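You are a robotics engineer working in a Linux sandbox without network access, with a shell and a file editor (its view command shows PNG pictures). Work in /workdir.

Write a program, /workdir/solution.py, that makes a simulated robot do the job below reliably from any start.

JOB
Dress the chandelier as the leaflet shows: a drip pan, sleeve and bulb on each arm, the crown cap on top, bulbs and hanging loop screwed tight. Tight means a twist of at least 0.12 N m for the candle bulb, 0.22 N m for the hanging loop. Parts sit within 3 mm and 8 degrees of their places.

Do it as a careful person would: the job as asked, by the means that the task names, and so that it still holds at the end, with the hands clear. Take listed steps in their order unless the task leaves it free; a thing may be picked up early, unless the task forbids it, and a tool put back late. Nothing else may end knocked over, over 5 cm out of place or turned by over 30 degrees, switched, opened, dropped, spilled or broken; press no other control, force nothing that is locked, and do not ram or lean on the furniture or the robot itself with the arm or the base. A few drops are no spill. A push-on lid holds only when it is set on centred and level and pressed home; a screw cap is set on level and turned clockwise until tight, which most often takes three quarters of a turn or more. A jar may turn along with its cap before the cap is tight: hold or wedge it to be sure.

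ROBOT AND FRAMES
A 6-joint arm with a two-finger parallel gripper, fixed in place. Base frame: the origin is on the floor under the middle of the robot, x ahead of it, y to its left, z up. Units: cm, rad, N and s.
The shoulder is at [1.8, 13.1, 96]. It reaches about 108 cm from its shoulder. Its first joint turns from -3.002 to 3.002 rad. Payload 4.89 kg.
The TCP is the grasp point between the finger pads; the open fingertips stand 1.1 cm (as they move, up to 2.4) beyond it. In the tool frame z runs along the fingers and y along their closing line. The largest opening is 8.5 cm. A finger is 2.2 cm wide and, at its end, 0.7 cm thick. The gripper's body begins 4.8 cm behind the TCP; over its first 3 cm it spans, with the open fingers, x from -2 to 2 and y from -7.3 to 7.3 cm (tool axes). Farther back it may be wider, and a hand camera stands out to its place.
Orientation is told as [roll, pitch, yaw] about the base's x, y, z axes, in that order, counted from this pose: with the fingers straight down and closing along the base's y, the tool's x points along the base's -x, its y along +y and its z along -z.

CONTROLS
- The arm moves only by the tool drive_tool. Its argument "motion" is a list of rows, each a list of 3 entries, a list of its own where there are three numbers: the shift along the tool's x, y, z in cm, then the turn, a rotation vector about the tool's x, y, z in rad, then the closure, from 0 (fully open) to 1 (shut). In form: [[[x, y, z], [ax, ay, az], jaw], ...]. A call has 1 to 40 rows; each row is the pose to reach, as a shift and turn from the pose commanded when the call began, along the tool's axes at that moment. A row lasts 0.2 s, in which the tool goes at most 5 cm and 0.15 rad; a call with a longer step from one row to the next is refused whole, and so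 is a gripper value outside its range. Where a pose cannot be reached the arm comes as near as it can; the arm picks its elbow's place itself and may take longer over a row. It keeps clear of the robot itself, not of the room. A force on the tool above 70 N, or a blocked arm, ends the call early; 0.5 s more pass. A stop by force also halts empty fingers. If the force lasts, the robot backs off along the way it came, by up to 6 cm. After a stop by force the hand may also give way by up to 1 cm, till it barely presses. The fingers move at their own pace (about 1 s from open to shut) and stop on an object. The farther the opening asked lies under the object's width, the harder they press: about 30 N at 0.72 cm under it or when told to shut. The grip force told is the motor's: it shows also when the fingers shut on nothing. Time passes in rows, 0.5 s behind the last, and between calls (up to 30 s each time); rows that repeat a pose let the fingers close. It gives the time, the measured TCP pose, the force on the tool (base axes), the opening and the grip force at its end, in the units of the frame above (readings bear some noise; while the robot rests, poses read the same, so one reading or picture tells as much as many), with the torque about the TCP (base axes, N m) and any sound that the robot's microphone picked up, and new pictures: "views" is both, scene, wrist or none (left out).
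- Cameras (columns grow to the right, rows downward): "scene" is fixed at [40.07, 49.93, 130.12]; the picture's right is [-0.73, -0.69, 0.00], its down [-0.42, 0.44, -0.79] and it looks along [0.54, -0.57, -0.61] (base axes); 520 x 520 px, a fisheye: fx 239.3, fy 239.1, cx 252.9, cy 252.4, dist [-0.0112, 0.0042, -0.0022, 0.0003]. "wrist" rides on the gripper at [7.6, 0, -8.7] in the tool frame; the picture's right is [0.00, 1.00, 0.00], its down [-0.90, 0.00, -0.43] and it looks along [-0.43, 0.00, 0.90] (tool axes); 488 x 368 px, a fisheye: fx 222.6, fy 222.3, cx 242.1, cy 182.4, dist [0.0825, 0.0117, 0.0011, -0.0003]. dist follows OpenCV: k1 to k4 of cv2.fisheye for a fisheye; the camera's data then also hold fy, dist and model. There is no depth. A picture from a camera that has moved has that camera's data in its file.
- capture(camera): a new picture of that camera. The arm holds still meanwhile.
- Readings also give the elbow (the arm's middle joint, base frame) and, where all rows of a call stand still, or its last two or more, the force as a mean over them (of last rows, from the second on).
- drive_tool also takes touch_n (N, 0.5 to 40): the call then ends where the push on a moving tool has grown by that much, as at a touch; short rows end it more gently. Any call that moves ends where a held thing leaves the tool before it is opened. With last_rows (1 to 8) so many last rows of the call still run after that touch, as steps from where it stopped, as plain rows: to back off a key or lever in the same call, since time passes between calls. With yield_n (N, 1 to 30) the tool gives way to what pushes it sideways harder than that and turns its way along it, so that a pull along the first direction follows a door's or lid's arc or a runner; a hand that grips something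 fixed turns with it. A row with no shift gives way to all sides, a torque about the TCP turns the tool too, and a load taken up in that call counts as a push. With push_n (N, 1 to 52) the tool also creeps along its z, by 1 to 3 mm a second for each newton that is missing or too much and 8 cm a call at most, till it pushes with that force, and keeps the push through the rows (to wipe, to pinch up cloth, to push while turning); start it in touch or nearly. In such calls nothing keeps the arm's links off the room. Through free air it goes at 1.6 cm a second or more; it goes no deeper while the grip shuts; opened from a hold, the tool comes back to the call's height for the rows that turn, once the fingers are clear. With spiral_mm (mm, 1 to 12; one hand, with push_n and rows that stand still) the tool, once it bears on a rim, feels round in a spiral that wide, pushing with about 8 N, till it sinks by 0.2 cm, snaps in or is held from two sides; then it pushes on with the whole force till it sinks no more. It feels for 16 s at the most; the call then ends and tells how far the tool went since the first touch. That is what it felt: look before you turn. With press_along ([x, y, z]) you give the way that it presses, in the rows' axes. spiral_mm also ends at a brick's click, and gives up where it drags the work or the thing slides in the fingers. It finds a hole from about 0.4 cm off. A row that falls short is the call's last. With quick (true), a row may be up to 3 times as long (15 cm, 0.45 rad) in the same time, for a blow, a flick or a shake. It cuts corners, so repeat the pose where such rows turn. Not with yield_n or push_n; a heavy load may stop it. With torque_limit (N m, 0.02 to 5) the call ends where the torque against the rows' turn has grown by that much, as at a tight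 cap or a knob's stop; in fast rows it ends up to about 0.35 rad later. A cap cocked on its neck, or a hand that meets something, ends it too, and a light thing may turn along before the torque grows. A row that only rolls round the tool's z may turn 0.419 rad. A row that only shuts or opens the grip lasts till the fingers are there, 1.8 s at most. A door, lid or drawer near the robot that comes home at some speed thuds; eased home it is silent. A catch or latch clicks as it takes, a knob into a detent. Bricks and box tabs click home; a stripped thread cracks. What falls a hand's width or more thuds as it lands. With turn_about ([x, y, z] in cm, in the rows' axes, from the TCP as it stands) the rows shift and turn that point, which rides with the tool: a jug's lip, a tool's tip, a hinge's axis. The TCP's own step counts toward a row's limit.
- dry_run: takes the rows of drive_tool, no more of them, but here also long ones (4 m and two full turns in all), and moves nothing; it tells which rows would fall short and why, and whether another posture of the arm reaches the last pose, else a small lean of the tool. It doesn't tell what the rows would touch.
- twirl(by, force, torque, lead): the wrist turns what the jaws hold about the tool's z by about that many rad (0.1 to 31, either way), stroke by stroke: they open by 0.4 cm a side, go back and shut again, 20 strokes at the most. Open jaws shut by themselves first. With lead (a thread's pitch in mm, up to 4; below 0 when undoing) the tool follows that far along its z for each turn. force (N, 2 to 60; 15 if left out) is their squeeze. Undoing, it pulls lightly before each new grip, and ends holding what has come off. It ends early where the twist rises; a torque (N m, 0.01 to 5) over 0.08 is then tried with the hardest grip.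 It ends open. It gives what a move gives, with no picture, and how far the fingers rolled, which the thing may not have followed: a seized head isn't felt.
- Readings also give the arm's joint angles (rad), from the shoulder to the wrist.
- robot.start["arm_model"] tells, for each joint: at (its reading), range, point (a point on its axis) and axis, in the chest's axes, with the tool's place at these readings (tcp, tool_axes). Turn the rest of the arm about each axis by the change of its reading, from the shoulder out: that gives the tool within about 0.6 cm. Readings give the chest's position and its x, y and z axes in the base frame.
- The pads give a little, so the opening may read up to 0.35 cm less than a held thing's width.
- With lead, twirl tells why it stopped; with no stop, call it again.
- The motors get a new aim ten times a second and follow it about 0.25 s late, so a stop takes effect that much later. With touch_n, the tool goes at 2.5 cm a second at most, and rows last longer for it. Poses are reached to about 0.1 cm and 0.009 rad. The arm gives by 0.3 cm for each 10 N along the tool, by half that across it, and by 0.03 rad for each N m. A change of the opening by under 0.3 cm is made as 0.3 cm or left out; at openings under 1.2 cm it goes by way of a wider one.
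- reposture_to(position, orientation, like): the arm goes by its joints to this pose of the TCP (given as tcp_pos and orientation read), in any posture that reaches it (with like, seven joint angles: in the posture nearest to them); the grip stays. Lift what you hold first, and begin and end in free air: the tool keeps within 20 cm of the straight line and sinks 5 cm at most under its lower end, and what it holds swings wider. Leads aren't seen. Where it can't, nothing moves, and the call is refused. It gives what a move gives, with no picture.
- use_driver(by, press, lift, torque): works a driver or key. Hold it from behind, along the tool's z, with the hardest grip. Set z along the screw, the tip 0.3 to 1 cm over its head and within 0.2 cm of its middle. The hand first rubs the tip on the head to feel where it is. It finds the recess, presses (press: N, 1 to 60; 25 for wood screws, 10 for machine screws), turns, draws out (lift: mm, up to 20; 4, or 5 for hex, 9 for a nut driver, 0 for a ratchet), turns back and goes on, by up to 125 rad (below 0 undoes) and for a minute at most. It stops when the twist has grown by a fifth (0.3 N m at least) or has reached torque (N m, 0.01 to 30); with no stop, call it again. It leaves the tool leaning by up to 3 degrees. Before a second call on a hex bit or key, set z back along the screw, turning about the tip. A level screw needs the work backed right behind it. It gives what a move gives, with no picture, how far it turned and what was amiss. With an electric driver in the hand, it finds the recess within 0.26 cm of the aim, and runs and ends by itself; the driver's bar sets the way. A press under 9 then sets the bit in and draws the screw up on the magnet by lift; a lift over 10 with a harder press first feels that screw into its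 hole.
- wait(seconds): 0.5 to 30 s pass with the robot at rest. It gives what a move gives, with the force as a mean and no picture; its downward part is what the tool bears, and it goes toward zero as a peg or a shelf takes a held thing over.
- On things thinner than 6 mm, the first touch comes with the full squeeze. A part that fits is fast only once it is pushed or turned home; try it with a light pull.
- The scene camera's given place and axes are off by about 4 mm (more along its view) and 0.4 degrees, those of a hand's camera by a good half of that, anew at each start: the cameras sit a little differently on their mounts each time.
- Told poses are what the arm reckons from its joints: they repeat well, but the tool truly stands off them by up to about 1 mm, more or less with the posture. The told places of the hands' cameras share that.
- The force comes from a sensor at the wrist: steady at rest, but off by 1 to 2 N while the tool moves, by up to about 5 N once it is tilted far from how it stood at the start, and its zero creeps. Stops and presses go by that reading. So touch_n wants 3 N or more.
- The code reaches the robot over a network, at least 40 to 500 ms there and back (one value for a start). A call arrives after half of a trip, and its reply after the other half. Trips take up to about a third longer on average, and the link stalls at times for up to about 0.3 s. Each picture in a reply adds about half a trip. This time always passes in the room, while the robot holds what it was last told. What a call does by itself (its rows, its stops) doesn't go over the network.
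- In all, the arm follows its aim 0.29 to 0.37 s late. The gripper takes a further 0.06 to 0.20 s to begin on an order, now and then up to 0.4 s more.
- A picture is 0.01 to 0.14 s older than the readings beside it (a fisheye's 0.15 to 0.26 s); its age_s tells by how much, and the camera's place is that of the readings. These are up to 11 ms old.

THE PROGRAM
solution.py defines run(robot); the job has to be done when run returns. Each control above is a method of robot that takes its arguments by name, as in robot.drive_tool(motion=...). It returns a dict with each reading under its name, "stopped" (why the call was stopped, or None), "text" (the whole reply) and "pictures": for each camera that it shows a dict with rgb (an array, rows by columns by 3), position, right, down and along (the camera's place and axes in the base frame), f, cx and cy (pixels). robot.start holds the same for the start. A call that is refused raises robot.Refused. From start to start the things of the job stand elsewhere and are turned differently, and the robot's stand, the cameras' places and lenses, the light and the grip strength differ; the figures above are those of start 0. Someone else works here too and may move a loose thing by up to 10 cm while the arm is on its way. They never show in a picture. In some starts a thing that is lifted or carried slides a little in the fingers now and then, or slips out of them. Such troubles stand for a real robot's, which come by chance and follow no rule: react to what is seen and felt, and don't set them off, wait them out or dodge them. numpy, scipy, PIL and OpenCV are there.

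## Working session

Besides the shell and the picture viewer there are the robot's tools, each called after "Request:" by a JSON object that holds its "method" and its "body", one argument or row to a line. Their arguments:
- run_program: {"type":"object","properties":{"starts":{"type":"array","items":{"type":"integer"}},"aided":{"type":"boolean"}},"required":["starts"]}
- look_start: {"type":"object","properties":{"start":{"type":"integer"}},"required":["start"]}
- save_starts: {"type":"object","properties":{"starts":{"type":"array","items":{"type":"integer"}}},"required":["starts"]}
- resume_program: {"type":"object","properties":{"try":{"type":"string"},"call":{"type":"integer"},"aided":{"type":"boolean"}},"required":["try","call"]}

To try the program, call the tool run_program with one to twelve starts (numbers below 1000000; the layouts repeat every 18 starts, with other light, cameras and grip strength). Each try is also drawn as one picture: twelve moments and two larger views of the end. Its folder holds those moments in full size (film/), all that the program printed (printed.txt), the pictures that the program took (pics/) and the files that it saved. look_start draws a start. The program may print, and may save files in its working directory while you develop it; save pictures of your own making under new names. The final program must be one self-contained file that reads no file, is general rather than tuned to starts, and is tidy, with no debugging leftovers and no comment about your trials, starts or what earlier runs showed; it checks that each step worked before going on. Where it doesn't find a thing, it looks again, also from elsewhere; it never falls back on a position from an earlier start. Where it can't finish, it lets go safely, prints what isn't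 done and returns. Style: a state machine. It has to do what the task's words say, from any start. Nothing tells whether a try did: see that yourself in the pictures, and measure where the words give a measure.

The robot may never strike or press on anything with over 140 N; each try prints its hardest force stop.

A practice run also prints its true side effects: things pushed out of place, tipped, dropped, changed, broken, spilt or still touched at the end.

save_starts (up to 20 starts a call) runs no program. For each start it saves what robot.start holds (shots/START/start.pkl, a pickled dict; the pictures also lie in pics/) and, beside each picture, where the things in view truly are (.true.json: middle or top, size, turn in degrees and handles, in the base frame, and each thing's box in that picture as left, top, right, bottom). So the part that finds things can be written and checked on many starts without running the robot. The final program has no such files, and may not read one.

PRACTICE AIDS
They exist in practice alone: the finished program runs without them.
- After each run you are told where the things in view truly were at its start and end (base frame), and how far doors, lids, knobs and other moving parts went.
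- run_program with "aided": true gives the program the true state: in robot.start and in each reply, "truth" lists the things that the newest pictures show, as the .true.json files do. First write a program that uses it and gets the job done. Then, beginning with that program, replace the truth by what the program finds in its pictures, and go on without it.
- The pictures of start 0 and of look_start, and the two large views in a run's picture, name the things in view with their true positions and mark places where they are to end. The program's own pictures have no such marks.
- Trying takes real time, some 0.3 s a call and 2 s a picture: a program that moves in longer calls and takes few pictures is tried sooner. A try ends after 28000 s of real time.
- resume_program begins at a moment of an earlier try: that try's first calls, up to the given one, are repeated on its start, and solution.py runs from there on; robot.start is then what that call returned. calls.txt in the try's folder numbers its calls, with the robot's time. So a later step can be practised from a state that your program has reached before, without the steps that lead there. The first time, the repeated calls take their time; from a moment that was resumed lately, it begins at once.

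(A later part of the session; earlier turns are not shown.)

```bash
cd /workdir/dev; cat src/70_job.py | tail -n +231; cat patch.py; cat build.sh
```

```text
            raise Mishap(f'the fingers missed the {thing.shape.name}')
        held = arm.pose.inverse() * part
        centre = (held * pick.grip.frame).p
        if pick.grip.firm:
            held = held.turned(shortest_turn(held.R[:, 2], unit(held.R[:, 2] * (1, 0, 1))), centre)
        self.held, self.attempts = held.moved(np.array([0, -pick.grip.aside - centre[1], 0])), 0
        thing.pose = part
        try:
            self.withdraw(pick.laden)
        except Mishap:
            stuck = self.has_grip(pick.grip.width)
            if stuck:
                arm.creep([pose], .3)
            self.let_go()
            spot = self.world.post_under(thing)
            if not stuck or not thing.slack or spot is None:
                raise
            # A bulb or loop that its post does not let go is on it after all, and only has to be screwed tight.
            self.world.put_on(thing, spot, part.R)
            return self.embrace
        return self.tow if self.towing else self.carry

    def tow(self):
        """Moves a part that is out of reach to a better place, with the end of the held sleeve."""
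        (far, points), arm = self.towing, self.arm
        self.held = arm.pose.inverse() * fit_in_hand(SLEEVE, arm.pose * self.held, self.look(), .12).pose
        way = self.planner.pull(far, points, self.thing, self.held)
        if not way or not self.travel(way[0]) or not self.has_grip(self.pick.grip.width):
            raise Mishap(f'the sleeve did not get to the {far.shape.name}')
        arm.anchor()
        if not arm.creep(way, touch=7):
            raise Mishap('the sleeve caught on something')
        far.pose = far.pose.moved(points[-2] - points[0])
        self.withdraw()
        return self.carry

    def carry(self):
        """Brings the part over its post, or over a free place on the table."""
        thing, width = self.thing, self.pick.grip.width
        ends = (self.planner.set_downs if self.aside else self.planner.deliveries)(thing, self.held, width)
        self.venture = None
        self.delivery = next((end for end in ends[:12] if self.travel(end.look)), None)
        if not self.delivery:
            raise Mishap(f'there is no way with the {thing.shape.name}')
        if not self.has_grip(width):
            raise Mishap(f'the {thing.shape.name} has slipped out')
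        self.venture = self.delivery.release
        return self.set_down if self.aside else self.align

    def set_down(self):
        """Lays the part on the table and measures where it has come to rest."""
        thing, arm = self.thing, self.arm
        if arm.creep([self.delivery.hover], touch=6):
            arm.creep([self.delivery.release.moved(UP * -.3)], .1, 5)
        thing.pose = arm.pose * self.held
        thing.pose = thing.pose.moved(UP * (TABLE - thing.lowest))
        self.let_go()
        if thing.leaning or self.towing:
            return self.survey
        found = self.sight_part()
        if found.match < .45:
            raise Mishap(f'the {thing.shape.name} is not where it was laid')
        thing.pose, self.awkward = found.pose, [t for t in self.awkward if t is not thing]
        return self.choose

    def align(self):
        """Measures the part in the hand and its post in one picture, and brings the one over the other."""
        thing, arm, mount = self.thing, self.arm, MOUNTS[self.thing.shape]
        view = self.look()
        drop = (self.delivery.release * self.held).p[2] - TABLE
        found = fit_in_hand(thing.shape, arm.pose * self.held, view, .05 if self.attempts else .12)
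        slid, self.held = found.pose.gap(arm.pose * self.held), arm.pose.inverse() * found.pose
        if np.dot(slid, (1, 5)) > .8 and self.attempts < 3:
            self.attempts += 1
            return self.carry
        post = UPRIGHT.moved(self.delivery.spot)
        mask = self.world.sight(view, placed(post, mount.post.spheres), thing)
        mask &= view.clear_of(placed(found.pose, thing.shape.spheres))
        seen = fit(mount.post, post, [view], [mask], (.08, .08, .03, 1e-4, 1e-4, 1e-4), spans=(3, 2, 1.5, 1, 1))
        spot = (seen.pose.p if seen.match > .4 and seen.seen > .2 else post.p) * (1, 1, 0) + UP * TABLE
        upright = Pose(spot, shortest_turn(found.pose.R[:, 2], UP) @ found.pose.R) * self.held.inverse()
        self.delivery = self.delivery._replace(hover=upright.moved(UP * (mount.entry + .4)),
                                               release=upright.moved(UP * drop))
        arm.anchor()
        if not arm.follow([self.delivery.hover.moved(UP * .6)], 1.5):
            raise Mishap(arm.stopped or 'the arm fell short')
        return self.insert

    def insert(self):
        """Lowers the part onto its post; where it lands on something, the wrist feels round for the way in."""
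        thing, arm, mount, delivery = self.thing, self.arm, MOUNTS[self.thing.shape], self.delivery
        end = delivery.release.moved(UP * (.1 if thing.shape in (PAN, SLEEVE) else -.5))
        mouth = delivery.hover.moved(-UP * min(2., delivery.hover.p[2] - end.p[2]))

        def excess():
            """How far the part is still too high, if it is still held."""
            return (arm.pose * self.held).p[2] - TABLE - mount.caught if self.has_grip(self.pick.grip.width) else 0.
        for goal, step, touch in ((delivery.hover, .3, 6), (mouth, .12, 6), (end, .3, 7)):
            arm.anchor()
            if not arm.creep([goal], step, touch):
                break
        confined = (thing.shape is LOOP or excess() > 0) and arm.feel()
        way_back = [arm.aim.moved(UP * (delivery.look.p - arm.aim.p)), delivery.look]
        if excess() > .3 * confined and arm.creep(way_back, .5, 12):
            self.attempts += 1
            if self.attempts > 3:
                raise Mishap(f'the {thing.shape.name} does not go on')
            return self.align
        self.world.put_on(thing, delivery.spot, (delivery.release * self.held).R)
        self.let_go()
        return self.check

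    def check(self):
        """Looks whether the part sits where it belongs, from more sides if one picture leaves a doubt."""
        thing, world, views = self.thing, self.world, [self.look()]
        for swivels in ((), (-60, 0, 60), (-120, 120, 180)):
            views += self.circle(thing.middle, swivels, .45, [(4, 0, 10), (3, 0, 15), (2, 0, 20)]) if swivels else []
            found = world.measure_on_post(thing, views, TABLE + MOUNTS[thing.shape].entry + .3)
            off = found.pose.gap(thing.pose)[0] + .5 * np.linalg.norm(found.pose.R[:, 2] - UP)
            if found.match > .5 and found.seen > .3 and off < .45:
                self.venture, self.setbacks = None, self.setbacks * thing.slack
                return self.embrace if thing.slack else self.choose
        if thing.shape in THREADS and not thing.slack:
            thing.slack = True
            raise Mishap(f'the {thing.shape.name} is not home')
        found = max(found, world.measure_askew(thing, views), key=lambda f: f.match)
        world.fitted.remove(thing)
        world.loose.append(thing)
        if thing.shape in TOPPLES:
            thing.pose = thing.pose * upside_down(.4 if thing.shape is PAN else 1.5)
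            flipped = world.measure_on_post(thing, views)
            found = flipped if flipped.match > found.match - .05 else found
        thing.pose = found.pose
        raise Mishap(f'the {thing.shape.name} does not sit on its post')

    def embrace(self):
        """Puts the open fingers round a bulb or the loop, and finds its axis by pictures from two sides."""
        thing, arm, thread = self.thing, self.arm, THREADS[self.thing.shape]
        self.arc, self.turns, space = self.planner.arc(thing), 0., self.planner.space()
        arm.jaws(thread.clearing)
        for self.notch in range(0, len(self.arc.p) if self.arc else 0, NOTCHES // 12):
            pose = self.arc.at(self.notch).moved(thing.pose.p)
            way = space.way_out(pose, thread.clearing)
            if way and self.travel(way[-1]):
                break
        else:
            raise Mishap(f'the hand cannot get round the {thing.shape.name}')
        arm.anchor()
        if not arm.creep(way[::-1] + [pose]):
            raise Mishap(f'the fingers touched the {thing.shape.name} too soon')
        views = []
        for notch in (min(NOTCHES // 4, len(self.arc.p) - 1), 0):
            self.swing(notch)
            views.append(self.look())
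        found = self.world.measure_on_post(thing, views)
        if found.match > .35:
            thing.pose = Pose(np.append(found.pose.p[:2], thing.pose.p[2]), axes(UP, found.pose.R[:, 0]))
        arm.anchor()
        return self.stroke

    def stroke(self):
        """Grips the part and turns it clockwise, to the arc's end or until the wrist feels the twist that it needs."""
        thing, arm, arc = self.thing, self.arm, self.arc
        thread, mount = THREADS[thing.shape], MOUNTS[thing.shape]
        by_faces = abs(arc.R[:NOTCHES // 2 + 1, :, 1] @ thing.pose.R[:, 0]).argmin()
        self.swing(by_faces if thing.shape is LOOP else 0)
        idle, twist, bias = arm.twist(thing.pose.p, 2), 0., arm.force
        arm.jaws(thread.holding)
        if not self.has_grip(thread.width):
            raise Mishap(f'the fingers missed the {thing.shape.name}')
        while self.notch < len(arc.p) - 1 and twist < thread.twist:
            # A push from the side shows that the true axis lies that way.
            push = (arm.force - bias) * (1, 1, 0)
            thing.pose = thing.pose.moved(.015 * (push - np.clip(push, -2.5, 2.5)))
            gently = twist > .35 * thread.twist or arm.stopped
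            steps = np.arange(min(2 if gently else 38, len(arc.p) - self.notch))
            poses = [arc.at(self.notch + i).moved(thing.pose.p - UP * thread.lead * i / NOTCHES) for i in steps]
            if not arm.follow(poses[1:], **({} if gently else {'torque_limit': .4 * thread.twist})) and gently:
                raise Mishap(f'the hand cannot turn the {thing.shape.name}')
            done = np.argmin([pose.gap(arm.aim)[1] for pose in poses])
            self.notch, self.turns = self.notch + done, self.turns + done / NOTCHES
            down = -UP * done / NOTCHES
            thing.pose = Pose(thing.pose.p + down * thread.lead, turn(down * 2 * np.pi) @ thing.pose.R)
            twist = abs(arm.twist(thing.pose.p) - idle)
        loaded = arm.twist(thing.pose.p, 4 if twist > .5 * thread.twist else 1)
        arm.jaws(thread.clearing)
        thing.pose.p[2] = max(thing.pose.p[2], TABLE + mount.home)
        if twist > .5 * thread.twist and abs(loaded - arm.twist(thing.pose.p, 4)) > .85 * thread.twist:
            thing.pose.p[2], thing.slack = TABLE + mount.home, False
            self.withdraw()
            return self.check
        if self.turns > (mount.rest - mount.home) / thread.lead + 4:
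            raise Mishap(f'the {thing.shape.name} does not get tight')
        return self.stroke

    def recover(self):
        """Puts down what is still held and gets clear, before looking at everything again."""
        if self.venture:
            self.world.failed.append(self.venture)
        self.venture = None
        if self.held and self.has_grip(self.pick.grip.width):
            self.aside = True
            self.withdraw()
            return self.carry
        self.held = None
        if self.arm.squeeze > 3:
            self.arm.jaws(self.arm.opening + 1.2)
        self.withdraw()
        return self.survey

    def finish(self):
        """Lowers what is still held until it rests on something, and takes the hand clear of the work."""
        if self.arm.squeeze > 3:
            if self.held:
                below = self.arm.aim.moved(-UP * np.arange(0, 80, .5)[:, None])
                barred = self.planner.space(self.thing).clearance(below, self.arm.opening) < Space.TIGHT
                self.arm.creep([below.at(max(barred.argmax() - 1, 0))], .5, 7)
            self.held = None
            self.arm.jaws(self.arm.opening + 1.6)
        self.withdraw()
        self.travel(self.home)


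def run(robot):
    Job(robot).run()


# ================= development only
import pickle, sys, time, traceback
np.set_printoptions(precision=2, suppress=True, linewidth=250)
_log = open('log.txt', 'w'); _rec = []; _S = dict(pic=0, call=0, state='', truth=None, clock=0, job=None)
def L(*a): print(*a, file=_log, flush=True)
class _Robot:
    def __init__(s, r): s.r, s.start, s.Refused = r, r.start, r.Refused
    def __getattr__(s, n):
        def f(**k):
            rep = getattr(s.r, n)(**k); _S['call'] += 1; _S['rep'] = rep
            if rep.get('truth'): _S['truth'] = rep['truth']
            if 'clock' in rep: _S['clock'] = rep['clock']
            if 'leant' in rep.get('text', ''): L('   LEANT', rep['text'][rep['text'].index('leant') - 14:][:70].replace(chr(10), ' '), rep['joint angles'])
            if rep.get('sound'): L('   SOUND', rep['sound'])
            if n == 'capture': _S['pic'] += 1; _S['picture'] = rep['pictures']['wrist']
            return rep
        return f
def _truth(name, p):
    c = [t for t in _S['truth'] or [] if t['name'] == name]
    if not c: return ''
    t = min(c, key=lambda t: np.linalg.norm(t['centre'] - p)); return f"T{t['centre']} {t['yaw']} {t['tilt']} d={t['centre'] - p}"
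_MID = {'drip pan': .8, 'candle sleeve': 3.55, 'candle bulb': 4.85, 'crown cap': .75, 'hanging loop': 3.}
_send = Arm.send
def send(self, poses, **k):
    ok = _send(self, poses, **k)
    L(f"   #{_S['call']} n{len(poses)}", *[a[:6] for a in k if a != 'press_along'], self.pose.p, 'e', self.pose.p - poses[-1].p, (1000 * turn_of(self.pose.R @ poses[-1].R.T)).round().astype(int), 'F', self.force, 'T', self.torque, 'w', self.opening, self.squeeze, (self.stopped or '').replace('stopped in ','')[:50])
    return ok
Arm.send = send
def _logged(name, function, get):
    def f(*a, **k):
        r = function(*a, **k); shape, pose = get(*a); m = UP * _MID.get(shape.name, 0)
        L(f"   {name} pic{_S['pic']} {shape.name} match {r.match:.2f} seen {r.seen:.2f} at", r.pose.apply(m), 'moved', r.pose.p - pose.p, np.degrees(turn_of(r.pose.R @ pose.R.T)).round(1), _truth(shape.name, r.pose.apply(m)))
        if _rec: _rec[-1]['fits'].append((shape.name, tuple(pose), tuple(r.pose)))
        return r
    return f
fit_in_hand = _logged('hand', fit_in_hand, lambda s, p, *a: (s, p))
World.measure_nearby = _logged('near', World.measure_nearby, lambda w, t, *a: (t.shape, t.pose))
World.measure_on_post = _logged('post', World.measure_on_post, lambda w, t, *a: (t.shape, t.pose))
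_look = Job.look
def look(self):
    v = _look(self); p = dict(_S['picture']); p['rgb'] = cv2.imencode('.png', p['rgb'])[1]
    _rec.append(dict(pic=p, state=_S['state'], tool=tuple(self.arm.pose), w=self.arm.opening, seat=tuple(self.seat), blue=v.blue, fits=[], truth=_S['truth'], call=_S['call'],
                     table=self.world.table and (tuple(self.world.table), self.world.half), held=self.held and tuple(self.held), things=[(t.shape.name, tuple(t.pose)) for t in self.world.things()]))
    return v
Job.look = look
def _wrap(n):
    state = getattr(Job, n)
    def step(self):
        _S['state'] = n; t = time.process_time()
        L(f"== {n} call {_S['call']} clock {_S['clock']}", self.thing.shape.name if self.thing else '', f'fitted {len(self.world.fitted)}', f'turns {self.turns:.2f} arc {len(self.arc.p)} tilt {np.degrees(np.arccos(min(1, -self.arc.R[0, 2, 2]))):.0f}' if n == 'stroke' else '')
        if n == 'approach': p = self.pick; L(f'   pick aside={self.aside} cost {p.cost:.1f} h {p.grip.frame.p[2]} w {p.grip.width} pitch {p.pitch:.0f} open {p.opening:.1f} at', p.thing.middle)
        try: r = state(self)
        except Exception as e:
            L('!! MISHAP', n, repr(e)); _S['mis'] = _S.get('mis', 0) + 1
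            if _S['mis'] >= PATIENCE: self.setbacks = 99
            raise
        if n == 'survey':
            L('   seat', self.seat.p, 1000 * turn_of(self.seat.R), 'chandelier', self.world.chandelier.pose.p, 'loose', len(self.world.loose), 'pics', _S['pic'], 'awkward', [(t.shape.name, t.middle) for t in self.awkward])
        if n == 'study': t_ = self.thing; L('   studied', t_.pose.apply(UP * _MID[t_.shape.name]), np.degrees(np.arccos(t_.pose.R[2, 2])).round(), _truth(t_.shape.name, t_.middle))
        if n == 'stroke' and not self.thing.slack: L(f'   TIGHT turns {self.turns:.2f}')
        if time.process_time() - t > 3: L(f'   cpu {time.process_time() - t:.0f}')
        return r
    step.__name__ = n; setattr(Job, n, step)
for _n in 'survey choose approach study grip tow carry set_down align insert check embrace stroke recover finish'.split(): _wrap(_n)
def run(robot):
    try: Job(_Robot(robot)).run()
    except Exception: L(traceback.format_exc()); print(traceback.format_exc()[-600:])
    pickle.dump(_rec, open('rec.pkl', 'wb'))
#!/bin/bash
cd /workdir/dev
python3 - "$@" <<'P'
import glob,sys
s='\n\n\n'.join(open(f).read().strip('\n') for f in sorted(glob.glob('src/*.py')))+'\n'
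if len(sys.argv)>1:s+=open('patch.py').read()+f'PATIENCE = {sys.argv[1]}\n'
open('../solution.py','w').write(s);compile(s,'s','exec');print(s.count('\n'),'lines')
P
```

```bash
cd /workdir/dev; sed -n 218,243p src/55_plan.py; cat s2.py p0.py p1.py ed.py lint.py par.sh; ls /workdir; ls /workdir/tries 2>/dev/null | tail -30
```

```text
        sound = ((bite > .25) & (z < -.3) & (abs(y) < (.15 if thing.shape is LOOP else .55)) & (depth < 1.21)
                 & (abs(pitch) >= grip.least) & (abs(pitch) <= grip.most) & (abs(roll) <= grip.skew))
        sound &= hand_gap(poses, grip.width + .3, thing.spheres) > -.05
        return poses.at(sound), cost[sound] + (not grip.firm), ways[sound]

    def picks(self, thing, grips, rounds):
        """Ways to close the fingers on a part without touching anything else, the best first.

        A grid of grips is refined in some rounds by scattering new ones round those with most room."""
        space, chance, found = self.space(thing), self.world.chance, []
        either_end = thing.shape is SLEEVE and thing.pose.R[2, 2] < .7
        parts = [thing.pose, reversed_pose(SLEEVE, thing.pose)] if either_end else [thing.pose]
        grid = np.array(list(itertools.product(range(0, 360, 10), range(-150, 151, 10), [0], [0], [1.2])), float)

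        def room(poses, width, gap):
            own = hand_gap(poses, width + gap, thing.spheres) + .15
            return np.minimum(space.clearance(poses, width + gap), np.where(own > .25, own + .25, own))

        for part, grip in itertools.product(parts, grips):
            poses, cost, ways = self.grip_poses(thing, part, grip, grid)
            for spread in np.geomspace(1, .06, rounds if len(ways) else 0):
                ways = ways[np.argsort(.4 / rounds * cost - np.minimum(room(poses, grip.width, .7), .8))]
                distinct = np.sort(np.unique(ways[:, :2] // (15, 45), axis=0, return_index=True)[1])
                best = ways[distinct[:int(3 + 57 * spread)]]
                scatter = chance.normal(size=(900 // len(best), *best.shape)) * (10, 10, .6 * grip.skew, .5, .5)
                poses, cost, ways = self.grip_poses(thing, part, grip, np.vstack([best, *(best + scatter * spread)]))
from p1 import *
def dry(i,seed=0,W=None):
    W=W or world_pkl(i);W.chance=np.random.default_rng(seed);K=kin(i);J=Job.__new__(Job);J.world,J.kinematics,J.planner=W,K,Planner(K,W);J.setbacks=0
    t0=time.time();J.awkward=[t for t in W.loose if J.planner.cornered(t)];o=f'{i}.{seed}:';T=W.table.inverse();lay=[]
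    while True:
        try:r=J.choose()
        except Mishap as e:o+=f' !!{e}';break
        if r==J.finish:break
        p,t=J.pick,J.thing;held=p.pose.inverse()*p.part;n=t.shape.name.split()[1][0];t.pose=p.part
        if J.towing:far,pts=J.towing;far.pose=far.pose.moved(pts[-2]-pts[0]);o+=' TOW'
        if J.aside:
            d=J.planner.set_downs(t,held,p.grip.width)[0];a=T.apply(t.middle)[:2].round();t.pose=d.release*held;t.pose=t.pose.moved(UP*(TABLE-t.lowest))
            c=J.planner.cornered(t)
            o+=f" [{n}{a} {p.cost:.1f} >{T.apply(t.middle)[:2].round()} {d.cost:.1f}{' CORN' if c else ''}]";J.awkward=[x for x in J.awkward if x is not t]
            if J.towing:J.awkward=[t for t in W.loose if J.planner.cornered(t)]
        else:
            d=J.planner.deliveries(t,held,p.grip.width)[0];W.put_on(t,d.spot,np.eye(3));t.slack=False;J.setbacks=0;o+=f" {n}{p.cost:.1f}"
    print(o,f'fitted {len(W.fitted)} {time.time()-t0:.0f}s',flush=True)
if __name__=='__main__':
    for i in eval(sys.argv[1]):dry(*i) if isinstance(i,tuple) else dry(i)
from lib import *
SH={s.name:s for s in (PAN,SLEEVE,BULB,CAP,LOOP,CHANDELIER,BLOCK,BOARD,LEAFLET)}
def world_pkl(i):
    c,f,l,t,h=pickle.load(open(f'/workdir/data/world{i}.pkl','rb'));W=World()
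    g=lambda ts:[Thing(SH[n],Pose(p,R)) for n,p,R in ts]
    W.chandelier=g(c)[0];W.furnishings=g(f);W.loose=g(l);W.table=Pose(*t);W.half=h
    if i==10:W.loose.append(Thing(SLEEVE,Pose(np.array([59.8,-1.1,74.]),np.eye(3))))
    if i==14:W.loose.append(Thing(SLEEVE,Pose(np.array([78.1,3.,75.15]),np.eye(3))))
    return W
def top(W,k=4.4,extra=None):
    im=np.full((int(80*k),int(128*k),3),255,np.uint8);T=W.table.inverse()
    f=lambda p:(int((p[0]+64)*k*16),int((40-p[1])*k*16))
    cv2.rectangle(im,f((-60,-35)),f((60,35)),(220,190,160),-1,8,4)
    col={PAN:(40,90,140),SLEEVE:(0,160,0),BULB:(255,255,255),CAP:(0,0,255),LOOP:(255,0,255),CHANDELIER:(0,0,0),BLOCK:(100,170,210),BOARD:(130,200,240),LEAFLET:(180,180,180)}
    for t in W.furnishings+W.loose+W.fitted+[W.chandelier]:
        for s in placed(T,t.spheres):cv2.circle(im,f(s),int(s[3]*k*16),col[t.shape],-1,cv2.LINE_AA,4)
    for r in (60,80,90):cv2.circle(im,f(T.apply(np.array([6,0,74.]))),int(r*k*16),(0,200,255),1,cv2.LINE_AA,4)
    return im
if __name__=='__main__':
    mont([top(world_pkl(i)) for i in range(18)],'m.png',3,1)
from p0 import *
def kin(i):return Kinematics(pickle.load(open(f'/workdir/shots/{i}/start.pkl','rb')))
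def sim(i):
    W=world_pkl(i);P=Planner(kin(i),W);t0=time.time();o=f'{i}:'
    for shape in ORDER:
        c=[t for t in W.loose if t.shape is shape]
        ps=[p for p in (P.fetch(t) for t in c) if p] or [p for p in (P.fetch(t,True) for t in c) if p]
        if not ps:
            t=c[0];o+=f" [{shape.name.split()[1]} NONE picks={len(P.picks(t,fine=True))} at {t.middle.round(0)}]";spot=W.posts(shape)[0]
        else:
            p=min(ps,key=lambda p:p.cost);t=p.thing;d=P.deliveries(t,p.pose.inverse()*p.part,p.grip.width,W.posts(shape))[0];spot=d.spot
            e,l=P.leave(p);r=P.space(t).route(l[-1],d.look,p.grip.width,placed(p.pose.inverse(),t.spheres))
            o+=f" {shape.name.split()[1][0]}{p.pitch:.0f}/{p.cost:.1f}"+('' if r else 'NOROUTE')
        W.loose.remove(t);t.pose=Pose(spot+UP*MOUNTS[shape].home,np.eye(3));W.fitted.append(t)
    print(o,f'{time.time()-t0:.0f}s',flush=True)
if __name__=='__main__':
    for i in eval(sys.argv[1]):sim(i)
def sub(f,a,b,all=False):
    f='/workdir/dev/'+f;s=open(f).read();assert a in s,(f,a[:80]);assert all or s.count(a)==1,(f,'many',a[:80]);open(f,'w').write(s.replace(a,b))
def between(f,a,b,new):
    f='/workdir/dev/'+f;s=open(f).read();i=s.index(a);j=s.index(b,i+1) if b else len(s);open(f,'w').write(s[:i]+new+s[j:])
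import ast,re,collections
src=open('/workdir/solution.py').read();T=ast.parse(src)
for f in ast.walk(T):
    if isinstance(f,ast.FunctionDef):
        st={n.id for n in ast.walk(f) if isinstance(n,ast.Name) and isinstance(n.ctx,ast.Store)}|{a.arg for a in f.args.args}
        ld={n.id for n in ast.walk(f) if isinstance(n,ast.Name) and isinstance(n.ctx,ast.Load)}
        u=st-ld-{'_','self'}
        if u:print('unused in',f.name,u)
        if len(re.findall(r'\b'+f.name+r'\b',src))<2 and not f.name.startswith('__'):print('uncalled',f.name)
top={n.id for s in T.body if isinstance(s,ast.Assign) for n in ast.walk(s) if isinstance(n,ast.Name) and isinstance(n.ctx,ast.Store)}
for n in top:
    if len(re.findall(r'\b'+n+r'\b',src))<2:print('unused global',n)
at=collections.Counter((n.attr,type(n.ctx).__name__) for n in ast.walk(T) if isinstance(n,ast.Attribute))
for (a,c) in at:
    if c=='Store' and (a,'Load') not in at:print('unread attr',a)
import builtins
names={n.id for n in ast.walk(T) if isinstance(n,ast.Name) and isinstance(n.ctx,ast.Store)}|{n.name for n in ast.walk(T) if isinstance(n,(ast.FunctionDef,ast.ClassDef,ast.ExceptHandler))}|{n.arg for n in ast.walk(T) if isinstance(n,ast.arg)}|{(a.asname or a.name) for n in ast.walk(T) if isinstance(n,(ast.Import,ast.ImportFrom)) for a in n.names}
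print('undefined',{n.id for n in ast.walk(T) if isinstance(n,ast.Name)}-names-set(dir(builtins)))
print('long',[i+1 for i,l in enumerate(src.split('\n')) if len(l)>120])
#!/bin/bash
export OMP_NUM_THREADS=1 OPENBLAS_NUM_THREADS=1
timeout 560 python3 $1 "${2:-range(0,18,2)}" > o1.txt 2>&1 & timeout 560 python3 $1 "${3:-range(1,18,2)}" > o2.txt 2>&1; wait; cat o1.txt o2.txt
data
dev
pics
runs
shots
solution.py
start0
```

```bash
cd /workdir; ls runs | tail -25; d=$(ls -d runs/043*68* 2>/dev/null); echo $d; ls $d; grep -n "MISHAP\|^==" $d/log.txt | head -80
```

```text
041_start50
041_start68
041_start86
042_start126
042_start127
042_start128
042_start129
042_start131
042_start132
042_start133
042_start139
042_start140
042_start141
043_start12
043_start122
043_start14
043_start140
043_start15
043_start32
043_start50
043_start68
043_start7
043_start86
044_start50
045_start68
runs/043_start68
calls.txt
film
film.png
log.txt
pics
printed.txt
rec.pkl
solution.py
1:== survey call 0 clock 0  fitted 0 
13:== choose call 17 clock 38.0  fitted 0 
14:== approach call 17 clock 38.0 candle bulb fitted 0 
22:== grip call 23 clock 92.0 candle bulb fitted 0 
28:!! MISHAP grip Mishap('stopped in row 14: the held thing left the tool; the commanded pose is now the measured one')
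29:== recover call 28 clock 100.0 candle bulb fitted 0 
30:== survey call 28 clock 100.0 candle bulb fitted 0 
44:== choose call 46 clock 149.4 candle bulb fitted 0 
46:== approach call 46 clock 149.4 candle bulb fitted 0 
56:== grip call 53 clock 213.8 candle bulb fitted 0 
61:== carry call 57 clock 222.7 candle bulb fitted 0 
65:== set_down call 60 clock 239.6 candle bulb fitted 0 
71:== choose call 65 clock 252.2 candle bulb fitted 0 
73:== approach call 65 clock 252.2 candle sleeve fitted 0 
81:!! MISHAP approach Mishap('the fingers touched something on the way to the candle sleeve')
82:== recover call 71 clock 289.3 candle sleeve fitted 0 
84:== survey call 72 clock 292.6 candle sleeve fitted 0 
86:!! MISHAP survey Mishap('the hand cannot get over the table')
87:== recover call 73 clock 295.0 candle sleeve fitted 0 
89:!! MISHAP recover Mishap("stopped in row 4: the force on the tool changed by as much as was asked; the commanded pose now lies on the row's line, as far along as the tool got")
90:== recover call 74 clock 319.2 candle sleeve fitted 0 
92:!! MISHAP recover Mishap("stopped in row 4: the force on the tool changed by as much as was asked; the commanded pose now lies on the row's line, as far along as the tool got")
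93:== recover call 75 clock 320.8 candle sleeve fitted 0 
95:!! MISHAP recover Mishap("stopped in row 3: the force on the tool changed by as much as was asked; the commanded pose now lies on the row's line, as far along as the tool got")
96:== recover call 76 clock 322.2 candle sleeve fitted 0 
98:== survey call 77 clock 325.9 candle sleeve fitted 0 
113:== choose call 96 clock 374.0 candle sleeve fitted 0 
115:== approach call 96 clock 374.0 candle bulb fitted 0 
121:== grip call 100 clock 413.6 candle bulb fitted 0 
126:== carry call 104 clock 423.0 candle bulb fitted 0 
130:== set_down call 107 clock 439.6 candle bulb fitted 0 
136:== choose call 112 clock 452.6 candle bulb fitted 0 
138:== approach call 112 clock 452.6 drip pan fitted 0 
147:== grip call 119 clock 496.7 drip pan fitted 0 
152:== carry call 123 clock 503.5 drip pan fitted 0 
154:== align call 124 clock 508.9 drip pan fitted 0 
157:== insert call 126 clock 510.8 drip pan fitted 0 
163:== check call 131 clock 526.1 drip pan fitted 1 
165:== choose call 132 clock 526.1 drip pan fitted 1 
167:== approach call 132 clock 526.1 drip pan fitted 1 
175:== grip call 138 clock 564.4 drip pan fitted 1 
179:== carry call 141 clock 570.0 drip pan fitted 1 
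182:== align call 143 clock 578.4 drip pan fitted 1 
185:== insert call 145 clock 580.3 drip pan fitted 1 
191:== check call 150 clock 595.2 drip pan fitted 2 
193:== choose call 151 clock 595.2 drip pan fitted 2 
195:== approach call 151 clock 595.2 drip pan fitted 2 
204:== grip call 158 clock 639.2 drip pan fitted 2 
208:== carry call 161 clock 644.8 drip pan fitted 2 
211:== align call 163 clock 652.9 drip pan fitted 2 
214:== insert call 165 clock 654.8 drip pan fitted 2 
220:== check call 170 clock 669.8 drip pan fitted 3 
222:== choose call 171 clock 669.8 drip pan fitted 3 
224:== approach call 171 clock 669.8 drip pan fitted 3 
232:== grip call 177 clock 712.5 drip pan fitted 3 
236:== carry call 180 clock 717.8 drip pan fitted 3 
241:== align call 184 clock 734.8 drip pan fitted 3 
244:== insert call 186 clock 736.7 drip pan fitted 3 
250:== check call 191 clock 751.2 drip pan fitted 4 
252:== choose call 192 clock 751.2 drip pan fitted 4 
254:== approach call 192 clock 751.2 candle sleeve fitted 4 
262:== grip call 198 clock 790.1 candle sleeve fitted 4 
267:== carry call 202 clock 797.5 candle sleeve fitted 4 
272:== align call 206 clock 819.9 candle sleeve fitted 4 
275:== insert call 208 clock 821.8 candle sleeve fitted 4 
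280:== align call 212 clock 836.9 candle sleeve fitted 4 
283:== insert call 214 clock 839.4 candle sleeve fitted 4 
288:== align call 218 clock 852.4 candle sleeve fitted 4 
291:== insert call 220 clock 854.3 candle sleeve fitted 4 
296:== align call 224 clock 867.3 candle sleeve fitted 4 
299:== insert call 226 clock 869.2 candle sleeve fitted 4 
304:!! MISHAP insert Mishap('the candle sleeve does not go on')
305:== recover call 230 clock 886.8 candle sleeve fitted 4 
306:== carry call 230 clock 886.8 candle sleeve fitted 4 
312:== set_down call 235 clock 911.8 candle sleeve fitted 4 
318:== choose call 240 clock 924.0 candle sleeve fitted 4 
320:== approach call 240 clock 924.0 candle sleeve fitted 4 
326:== grip call 244 clock 955.0 candle sleeve fitted 4 
331:== carry call 248 clock 961.4 candle sleeve fitted 4 
334:== align call 250 clock 971.6 candle sleeve fitted 4 
```

```bash
cd /workdir/runs; ls -la 044_start50 045_start68; for d in 044_start50 045_start68; do echo "--- $d"; md5sum $d/solution.py; cat $d/printed.txt | tail -20; tail -5 $d/calls.txt; done; sed -n 72,97p 043_start68/log.txt | cut -c1-260; cat 043_start68/printed.txt | tail -40
```

```text
044_start50:
total 944
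drwxr-xr-x   4 agent agent   4096 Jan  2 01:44 .
drwxr-xr-x 190 agent agent   4096 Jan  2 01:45 ..
-rw-r--r--   1 agent agent   2022 Jan  1  1970 calls.txt
drwxr-xr-x   2 agent agent   4096 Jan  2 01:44 film
-rw-r--r--   1 agent agent 937313 Jan  1  1970 film.png
drwxr-xr-x   2 agent agent   4096 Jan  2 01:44 pics
-rw-r--r--   1 agent agent    894 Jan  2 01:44 printed.txt
-rw-r--r--   1 agent agent    346 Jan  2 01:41 solution.py

045_start68:
total 1032
drwxr-xr-x   4 agent agent    4096 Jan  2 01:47 .
drwxr-xr-x 190 agent agent    4096 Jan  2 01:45 ..
-rw-r--r--   1 agent agent    1479 Jan  1  1970 calls.txt
drwxr-xr-x   2 agent agent    4096 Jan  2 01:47 film
-rw-r--r--   1 agent agent 1025453 Jan  1  1970 film.png
drwxr-xr-x   2 agent agent    4096 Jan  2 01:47 pics
-rw-r--r--   1 agent agent     895 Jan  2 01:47 printed.txt
-rw-r--r--   1 agent agent     346 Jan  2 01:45 solution.py
--- 044_start50
fc18fc15cf72c4e0d7e0f1e03e756c03  044_start50/solution.py
[93.21, -19.69, 84.1] [-0.084, 0.002, -1.122] 3.24 [0.0, -0.2, 1.9] [0.07, 0.11, -0.03]
clock: 382.3
tcp_pos: [93.21, -19.69, 84.1]
orientation: [-0.084, 0.002, -1.122]
contact_force: [0.0, -0.2, 1.9]
torque: [0.07, 0.11, -0.03]
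gripper_width: 3.24
gripper_force: 1.0
joint angles: [-0.356, 1.297, 0.0, 0.243, 1.478, 1.63, 0.768]
elbow: [44.59, -13.59, 107.5]
joints allow a turn about the tool's z of: [2.269, -3.84]
chest position: [-0.02, -0.01, 96.0]
chest axes: [[1.0, 0.0, 0.0001], [0.0, 1.0, -0.0001], [-0.0001, 0.0001, 1.0]]
stopped in row 28: the force on the tool changed by as much as was asked; the commanded pose now lies on the row's line, as far along as the tool got
candle sleeve [78.1, 3.0, 78.7] -136.0 0
candle sleeve [96.0, -6.0, 77.5] -53.0 0
candle sleeve [92.2, -19.4, 78.5] -27.0 6
candle sleeve [83.0, -12.1, 77.5] 7.0 0
chandelier leaflet [111.9, 15.2, 87.3] -85.0 0
94 370.4 s drive_tool
95 373.2 s drive_tool
96 373.4 s capture
97 382.3 s drive_tool
98 382.5 s capture
--- 045_start68
fc18fc15cf72c4e0d7e0f1e03e756c03  045_start68/solution.py
[93.13, -19.95, 84.2] [-0.084, -0.002, -1.127] 3.25 [0.5, -0.2, 1.5] [0.06, -0.01, -0.02]
clock: 289.3
tcp_pos: [93.13, -19.95, 84.2]
orientation: [-0.084, -0.002, -1.127]
contact_force: [0.5, -0.2, 1.5]
torque: [0.06, -0.01, -0.02]
gripper_width: 3.25
gripper_force: 0.0
joint angles: [-0.358, 1.288, 0.0, 0.257, 1.487, 1.634, 0.771]
elbow: [44.52, -13.72, 107.91]
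joints allow a turn about the tool's z of: [2.269, -3.665]
chest position: [-0.01, -0.01, 95.99]
chest axes: [[1.0, 0.0, 0.0001], [0.0, 1.0, 0.0], [-0.0001, 0.0, 1.0]]
stopped in row 37: the force on the tool changed by as much as was asked; the commanded pose now lies on the row's line, as far along as the tool got
candle sleeve [78.1, 3.0, 78.7] -136.0 0
candle sleeve [96.0, -6.0, 77.5] -53.0 0
candle sleeve [92.6, -18.7, 78.4] -25.0 7
candle sleeve [83.0, -12.1, 77.5] 7.0 0
chandelier leaflet [111.9, 15.2, 87.3] -85.0 0
68 274.2 s drive_tool
69 277.6 s drive_tool
70 277.6 s capture
71 289.3 s drive_tool
72 289.4 s capture
   cpu 4
== approach call 65 clock 252.2 candle sleeve fitted 0 
   pick aside=True cost 7.5 h 6.0 w 2.5 pitch -2 open 3.2 at [ 92.44 -19.22  78.37]
   #66 n3 [76.77 26.36 83.93] e [-0.05 -0.01  0.18] [-1  0  4] F [ 1.7 -0.8 -1.1] T [0.16 0.08 0.24] w 3.25 0.1 
   #67 n39 [98.27 -0.2  95.2 ] e [-0.08 -0.08 -0.1 ] [ 7  0 -6] F [1.3 0.2 0.2] T [-0.07  0.15  0.09] w 3.25 0.1 
   #68 n35 [ 99.65 -25.53 109.19] e [-0.15 -0.17 -0.19] [ 3 -4 -2] F [0.5 0.4 0.9] T [-0.04  0.15  0.01] w 3.25 0.1 
   #69 n13 [ 98.04 -16.81  85.23] e [-0.15 -0.07 -0.16] [ 5  3 -1] F [0.6 0.1 0.3] T [-0.02  0.09  0.02] w 3.25 0.1 
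   near pic21 candle sleeve match 0.95 seen 1.00 at [ 92.52 -19.26  78.33] moved [ 0.07 -0.04 -0.04] [ 0.1  0.  -0. ] T[92.4, -19.0, 78.3] -27.0 0 d=[-0.12  0.26 -0.03]
   #71 n40 touch_ [ 93.15 -19.95  84.22] e [ 0.19 -0.13  1.92] [-31 -34  -3] F [ 0.5 -0.2  1.5] T [ 0.06 -0.01 -0.02] w 3.25 0.3 row 37: the force on the tool changed by as much a
!! MISHAP approach Mishap('the fingers touched something on the way to the candle sleeve')
== recover call 71 clock 289.3 candle sleeve fitted 0 
   #72 n7 touch_ [ 92.99 -20.05  87.14] e [-0.04  0.06  0.28] [18  9  4] F [-0.5  0.   0. ] T [ 0.03 -0.06  0.  ] w 3.25 0.2 
== survey call 72 clock 292.6 candle sleeve fitted 0 
   #73 n3 [ 95.97 -18.7   89.13] e [2.94 1.41 2.27] [ 334 -334 -173] F [2.1 0.3 3.7] T [-0.12  0.22  0.09] w 7.25 0.5 row 1: the force on the tool passed its limit at 1
!! MISHAP survey Mishap('the hand cannot get over the table')
== recover call 73 clock 295.0 candle sleeve fitted 0 
   #74 n14 touch_ [ 96.19 -18.63  88.76] e [-4.68 -1.36 -2.25] [-46  72  27] F [ 1.9 -0.3 -2. ] T [0.11 0.03 0.12] w 8.47 0.1 row 4: the force on the tool changed by as much as
!! MISHAP recover Mishap("stopped in row 4: the force on the tool changed by as much as was asked; the commanded pose now lies on the row's line, as far along as the tool got")
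== recover call 74 clock 319.2 candle sleeve fitted 0 
   #75 n17 touch_ [ 96.42 -18.61  88.55] e [-4.91  0.04 -1.84] [ 13 101 -14] F [0.  0.4 0.3] T [-0.01  0.08 -0.01] w 8.47 0.0 row 4: the force on the tool changed by as much as
!! MISHAP recover Mishap("stopped in row 4: the force on the tool changed by as much as was asked; the commanded pose now lies on the row's line, as far along as the tool got")
== recover call 75 clock 320.8 candle sleeve fitted 0 
   #76 n13 touch_ [ 96.59 -18.45  88.67] e [-4.09 -0.85 -3.03] [-15  69 -12] F [ 1.1 -1.1  0.1] T [0.14 0.13 0.12] w 8.47 0.1 row 3: the force on the tool changed by as much as
!! MISHAP recover Mishap("stopped in row 3: the force on the tool changed by as much as was asked; the commanded pose now lies on the row's line, as far along as the tool got")
== recover call 76 clock 322.2 candle sleeve fitted 0 
   #77 n14 touch_ [101.19 -16.59  88.36] e [ 0.08 -0.15 -0.39] [ -8  15 -18] F [ 0.9 -0.4  0. ] T [0.03 0.09 0.1 ] w 8.47 0.0 
grip: stopped in row 14: the held thing left the tool; the commanded pose is now the measured one
approach: the fingers touched something on the way to the candle sleeve
survey: the hand cannot get over the table
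recover: stopped in row 4: the force on the tool changed by as much as was asked; the commanded pose now lies on the row's line, as far along as the tool got
recover: stopped in row 4: the force on the tool changed by as much as was asked; the commanded pose now lies on the row's line, as far along as the tool got
recover: stopped in row 3: the force on the tool changed by as much as was asked; the commanded pose now lies on the row's line, as far along as the tool got
insert: the candle sleeve does not go on
choose: no candle sleeve is within reach
choose: no candle sleeve is within reach
choose: no candle sleeve is within reach
choose: no candle sleeve is within reach
choose: no candle sleeve is within reach
choose: no candle sleeve is within reach
choose: no candle sleeve is within reach
Not done: a candle sleeve is not on.
Not done: a candle bulb is not on.
Not done: a candle bulb is not on.
Not done: a candle bulb is not on.
Not done: a candle bulb is not on.
Not done: a crown cap is not on.
Not done: a hanging loop is not on.
```

```bash
cd /workdir/runs; sed -n 60,80p 043_start68/calls.txt | cut -c1-250; ls -lt --time-style=full-iso | head -8; ls -lt --time-style=full-iso ../dev | head -12; ls -l --time-style=full-iso ../dev/src ../solution.py
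```

```text
60 239.6 s drive_tool
61 243.1 s drive_tool
62 246.6 s drive_tool
63 248.3 s drive_tool
64 252.2 s drive_tool
65 252.3 s capture
66 258.0 s drive_tool
67 266.6 s drive_tool
68 274.2 s drive_tool
69 277.6 s drive_tool
70 277.6 s capture
71 289.3 s drive_tool
72 292.6 s drive_tool
73 295.0 s drive_tool
74 319.2 s drive_tool
75 320.8 s drive_tool
76 322.2 s drive_tool
77 325.9 s drive_tool
78 327.2 s drive_tool
79 329.4 s drive_tool
80 337.9 s drive_tool
total 752
drwxr-xr-x 4 agent agent 4096 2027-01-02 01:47:41.268451366 +0000 045_start68
drwxr-xr-x 4 agent agent 4096 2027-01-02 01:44:56.816445356 +0000 044_start50
drwxr-xr-x 4 agent agent 4096 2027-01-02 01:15:33.504380908 +0000 043_start14
drwxr-xr-x 4 agent agent 4096 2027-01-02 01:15:27.928380704 +0000 043_start140
drwxr-xr-x 4 agent agent 4096 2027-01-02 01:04:02.196355641 +0000 043_start86
drwxr-xr-x 4 agent agent 4096 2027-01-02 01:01:16.056349569 +0000 043_start12
drwxr-xr-x 4 agent agent 4096 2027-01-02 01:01:04.028349129 +0000 043_start15
total 15328
-rw-r--r-- 1 agent agent    1356 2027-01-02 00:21:05.184261454 +0000 o2.txt
-rw-r--r-- 1 agent agent    1508 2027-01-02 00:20:15.264259629 +0000 o1.txt
-rw-r--r-- 1 agent agent    1382 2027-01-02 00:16:00.060250301 +0000 s2.py
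-rw-r--r-- 1 agent agent     833 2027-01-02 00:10:48.724238922 +0000 s1.py
drwxr-xr-x 2 agent agent    4096 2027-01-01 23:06:23.967013407 +0000 src_042
-rw-r--r-- 1 agent agent  103633 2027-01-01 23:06:23.961552868 +0000 solution_042.py
-rw-r--r-- 1 agent agent    2448 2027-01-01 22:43:16.456747239 +0000 patch5.py
-rw-r--r-- 1 agent agent    1078 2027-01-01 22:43:13.584147780 +0000 q12.py
-rw-r--r-- 1 agent agent     658 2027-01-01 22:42:23.447867679 +0000 r8.py
-rw-r--r-- 1 agent agent     913 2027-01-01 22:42:23.445639819 +0000 r7.py
-rw-r--r-- 1 agent agent 103633 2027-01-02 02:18:12.480518296 +0000 ../solution.py

../dev/src:
total 112
-rw-r--r-- 1 agent agent  7439 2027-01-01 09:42:32.314817187 +0000 10_head.py
-rw-r--r-- 1 agent agent  2185 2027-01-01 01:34:21.491298982 +0000 20_hand.py
-rw-r--r-- 1 agent agent  9273 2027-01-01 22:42:23.439376269 +0000 30_shapes.py
-rw-r--r-- 1 agent agent 14034 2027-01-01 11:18:18.169096019 +0000 40_view.py
-rw-r--r-- 1 agent agent 14983 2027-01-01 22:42:23.439535679 +0000 50_world.py
-rw-r--r-- 1 agent agent 28492 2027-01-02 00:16:15.498032382 +0000 55_plan.py
-rw-r--r-- 1 agent agent  3277 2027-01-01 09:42:19.912335316 +0000 60_arm.py
-rw-r--r-- 1 agent agent 24314 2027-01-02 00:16:15.498433982 +0000 70_job.py
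```

```bash
cd /workdir/runs; ls 045_start68/pics 044_start50/pics | tail; cat 045_start68/solution.py; cd ../dev; cat lib.py | head -50; cat sheet.py; cat r8.py; cat r2.py
```

```text
044_start50/pics:
127_wrist.json
127_wrist.png

045_start68/pics:
096_wrist.json
096_wrist.png
import numpy as np, pickle
def run(robot):
    s=robot.start
    print(s['tcp_pos'],s['orientation'],s['gripper_width'],s['contact_force'],s['torque'])
    print(s['text'][:600])
    r=robot.capture(camera='wrist')
    for t in r['truth']:
        if 'sleeve' in t['name'] or 'chand' in t['name']: print(t['name'],t['centre'],t['yaw'],t['tilt'])
import glob,pickle,sys,time
sys.path.insert(0,'/workdir/dev')
for f in sorted(glob.glob('/workdir/dev/src/*.py')):exec(compile(open(f).read(),f,'exec'))
from truth import truth
from mont import mont
np.set_printoptions(precision=3,suppress=True,linewidth=220)
def load(path,skip=0):
    S=pickle.load(open(path,'rb'))[skip:];V=[];blue=None
    for s in S:
        v=View(s,blue,Pose(s['tcp'],s['R']) if 'scene' not in str(s['tag']) else None,s.get('w',8.5));v.raw=s['rgb'];v.tag=s['tag'];V.append(v)
        if v.tool is not None:blue=v.blue
    return V
def survey(i):return load(f'/workdir/data/survey{i}.pkl',2)
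def draw(v,items=(),spheres=None,k=2,mask=None):
    im=cv2.resize(v.raw[:,:,::-1],None,fx=k,fy=k,interpolation=cv2.INTER_CUBIC)
    if mask is not None:im[cv2.resize(mask,None,fx=k,fy=k,interpolation=cv2.INTER_NEAREST)==0,2]=110
    for shape,pose,col in items:
        p=v.outline(shape,pose)[0]
        for u in np.rint((v.pixels(p)+.5)*k-.5).astype(int):
            if 0<=u[0]<im.shape[1] and 0<=u[1]<im.shape[0]:im[u[1],u[0]]=col
    if spheres is not None:
        for s in spheres:
            u=(v.pixels(s[:3])+.5)*k-.5;cv2.circle(im,(int(u[0]*16),int(u[1]*16)),int(16*k*s[3]*v.focal[0]/np.linalg.norm(s[:3]-v.camera.p)),(0,255,0),1,cv2.LINE_AA,4)
    return im

KIND={'pan':PAN,'sleeve':SLEEVE,'cap':CAP,'bulb':BULB,'loop':LOOP}
def rect(v,o,u,w,ur,wr,res=.03,grid=1):
    a,b=np.meshgrid(np.arange(*ur,res),np.arange(wr[1],wr[0],-res))
    im=cv2.remap(v.raw[:,:,::-1].copy(),v.pixels(o+a[...,None]*u+b[...,None]*w).astype(np.float32),None,cv2.INTER_CUBIC)
    f=lambda x,y:(int(round((x-ur[0])/res)),int(round((wr[1]-y)/res)))
    for x in np.arange(math.ceil(ur[0]),ur[1],grid):
        for y in np.arange(math.ceil(wr[0]),wr[1],grid):cv2.circle(im,f(x,y),1,(0,0,255) if x%5==0 or y%5==0 else (0,255,255),-1)
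    return im,f
MID={'drip pan':.8,'candle sleeve':3.55,'candle bulb':4.85,'crown cap':.75,'hanging loop':3.}

def world_of(i):
    V=survey(i);W=World();assert W.find_chandelier(V)
    f,seat=calibrate(W.chandelier.pose,V);W.chandelier.pose=f.pose;W.find_furnishings(V)
    return V,W,not W.find_parts(V,False)
import cv2, numpy as np, sys
def sheet(items,out='/tmp/a.png',cols=4):
    ims=[]
    for run,n in items:
        im=cv2.imread(f'/workdir/runs/{run}/pics/{n:03d}_wrist.png')
        cv2.putText(im,f'{run[9:]}:{n}',(180,360),0,0.8,(0,255,255),2)
        ims.append(im)
    while len(ims)%cols: ims.append(np.zeros_like(ims[0]))
    cv2.imwrite(out,np.vstack([np.hstack(ims[i:i+cols]) for i in range(0,len(ims),cols)]))
if __name__=='__main__':sheet(eval(sys.argv[1]),*sys.argv[2:3])
from r2 import *
for s in (122,14,32,50):
  for f in sorted(glob.glob(f'/workdir/runs/038_start{s}/pick*.pkl'),key=lambda f:int(f.split('pick')[-1][:-4])):
    W,K,pose,op,empty,laden=loadpick(f)
    t=min(W.loose,key=lambda t:np.linalg.norm(t.spheres[:,:3]-pose.apply(UP*1.5),axis=1).min());S=Space(K,W,t)
    t0=time.time();way=S.eased([pose]+empty,op,t);dt=time.time()-t0
    own=placed(t.pose,dense) if t.shape is SLEEVE else t.spheres
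    o=[]
    for w in ([pose]+empty,way):
        P=Pose.stack([pose]+along(w,.1,.01));o+=[hand_gap(P,op,own).min(),S.clearance(P,op).min()]
    print(s,t.shape.name,op,np.round(o,2),len(empty)+1,len(way),'%.1f s'%dt)
from p0 import *
def loadpick(f):
    d=pickle.load(open(f,'rb'));W=World()
    T=[Thing(SH[n],Pose(*p)) for n,p in d['things']]
    W.chandelier=T[0];W.furnishings=[t for t in T if t.shape in (BLOCK,BOARD,LEAFLET)];W.loose=[t for t in T if t.shape in ORDER]
    W.table=Pose(*d['table'][0]);W.half=d['table'][1]
    return W,Kinematics(d['start']),Pose(*d['pick'][0]),d['pick'][1],[Pose(*p) for p in d['pick'][2]],[Pose(*p) for p in d['pick'][3]]
dense=np.column_stack([lathe(*[(1.26,z) for z in np.linspace(0,7.12,30)]),np.zeros(1200)])
if __name__=='__main__':
  for s in (122,14,32,50):
    fs=sorted(glob.glob(f'/workdir/runs/038_start{s}/pick*.pkl'),key=lambda f:int(f.split('pick')[-1][:-4]))
    W,K,pose,op,empty,laden=loadpick(fs[-1])
    t=min(W.loose,key=lambda t:np.linalg.norm(t.middle-(92.4,-19,78.3)))
    P=Pose.stack([pose]+along([pose]+empty,.25,.02))
    print(s,len(empty),op,'z',pose.R[:,2],'y',pose.R[:,1])
    a=hand_gap(P,op,placed(t.pose,dense));b=hand_gap(P,op,t.spheres);c=Space(K,W,t).clearance(P,op)
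    loc=[P.at(i).inverse().apply(t.pose.apply(UP*7.12)) for i in range(len(a))]
    for i in range(0,min(len(a),20)):print('  ',P.p[i],'true %.2f model %.2f rest %.2f'%(a[i],b[i],c[i]),loc[i])
```

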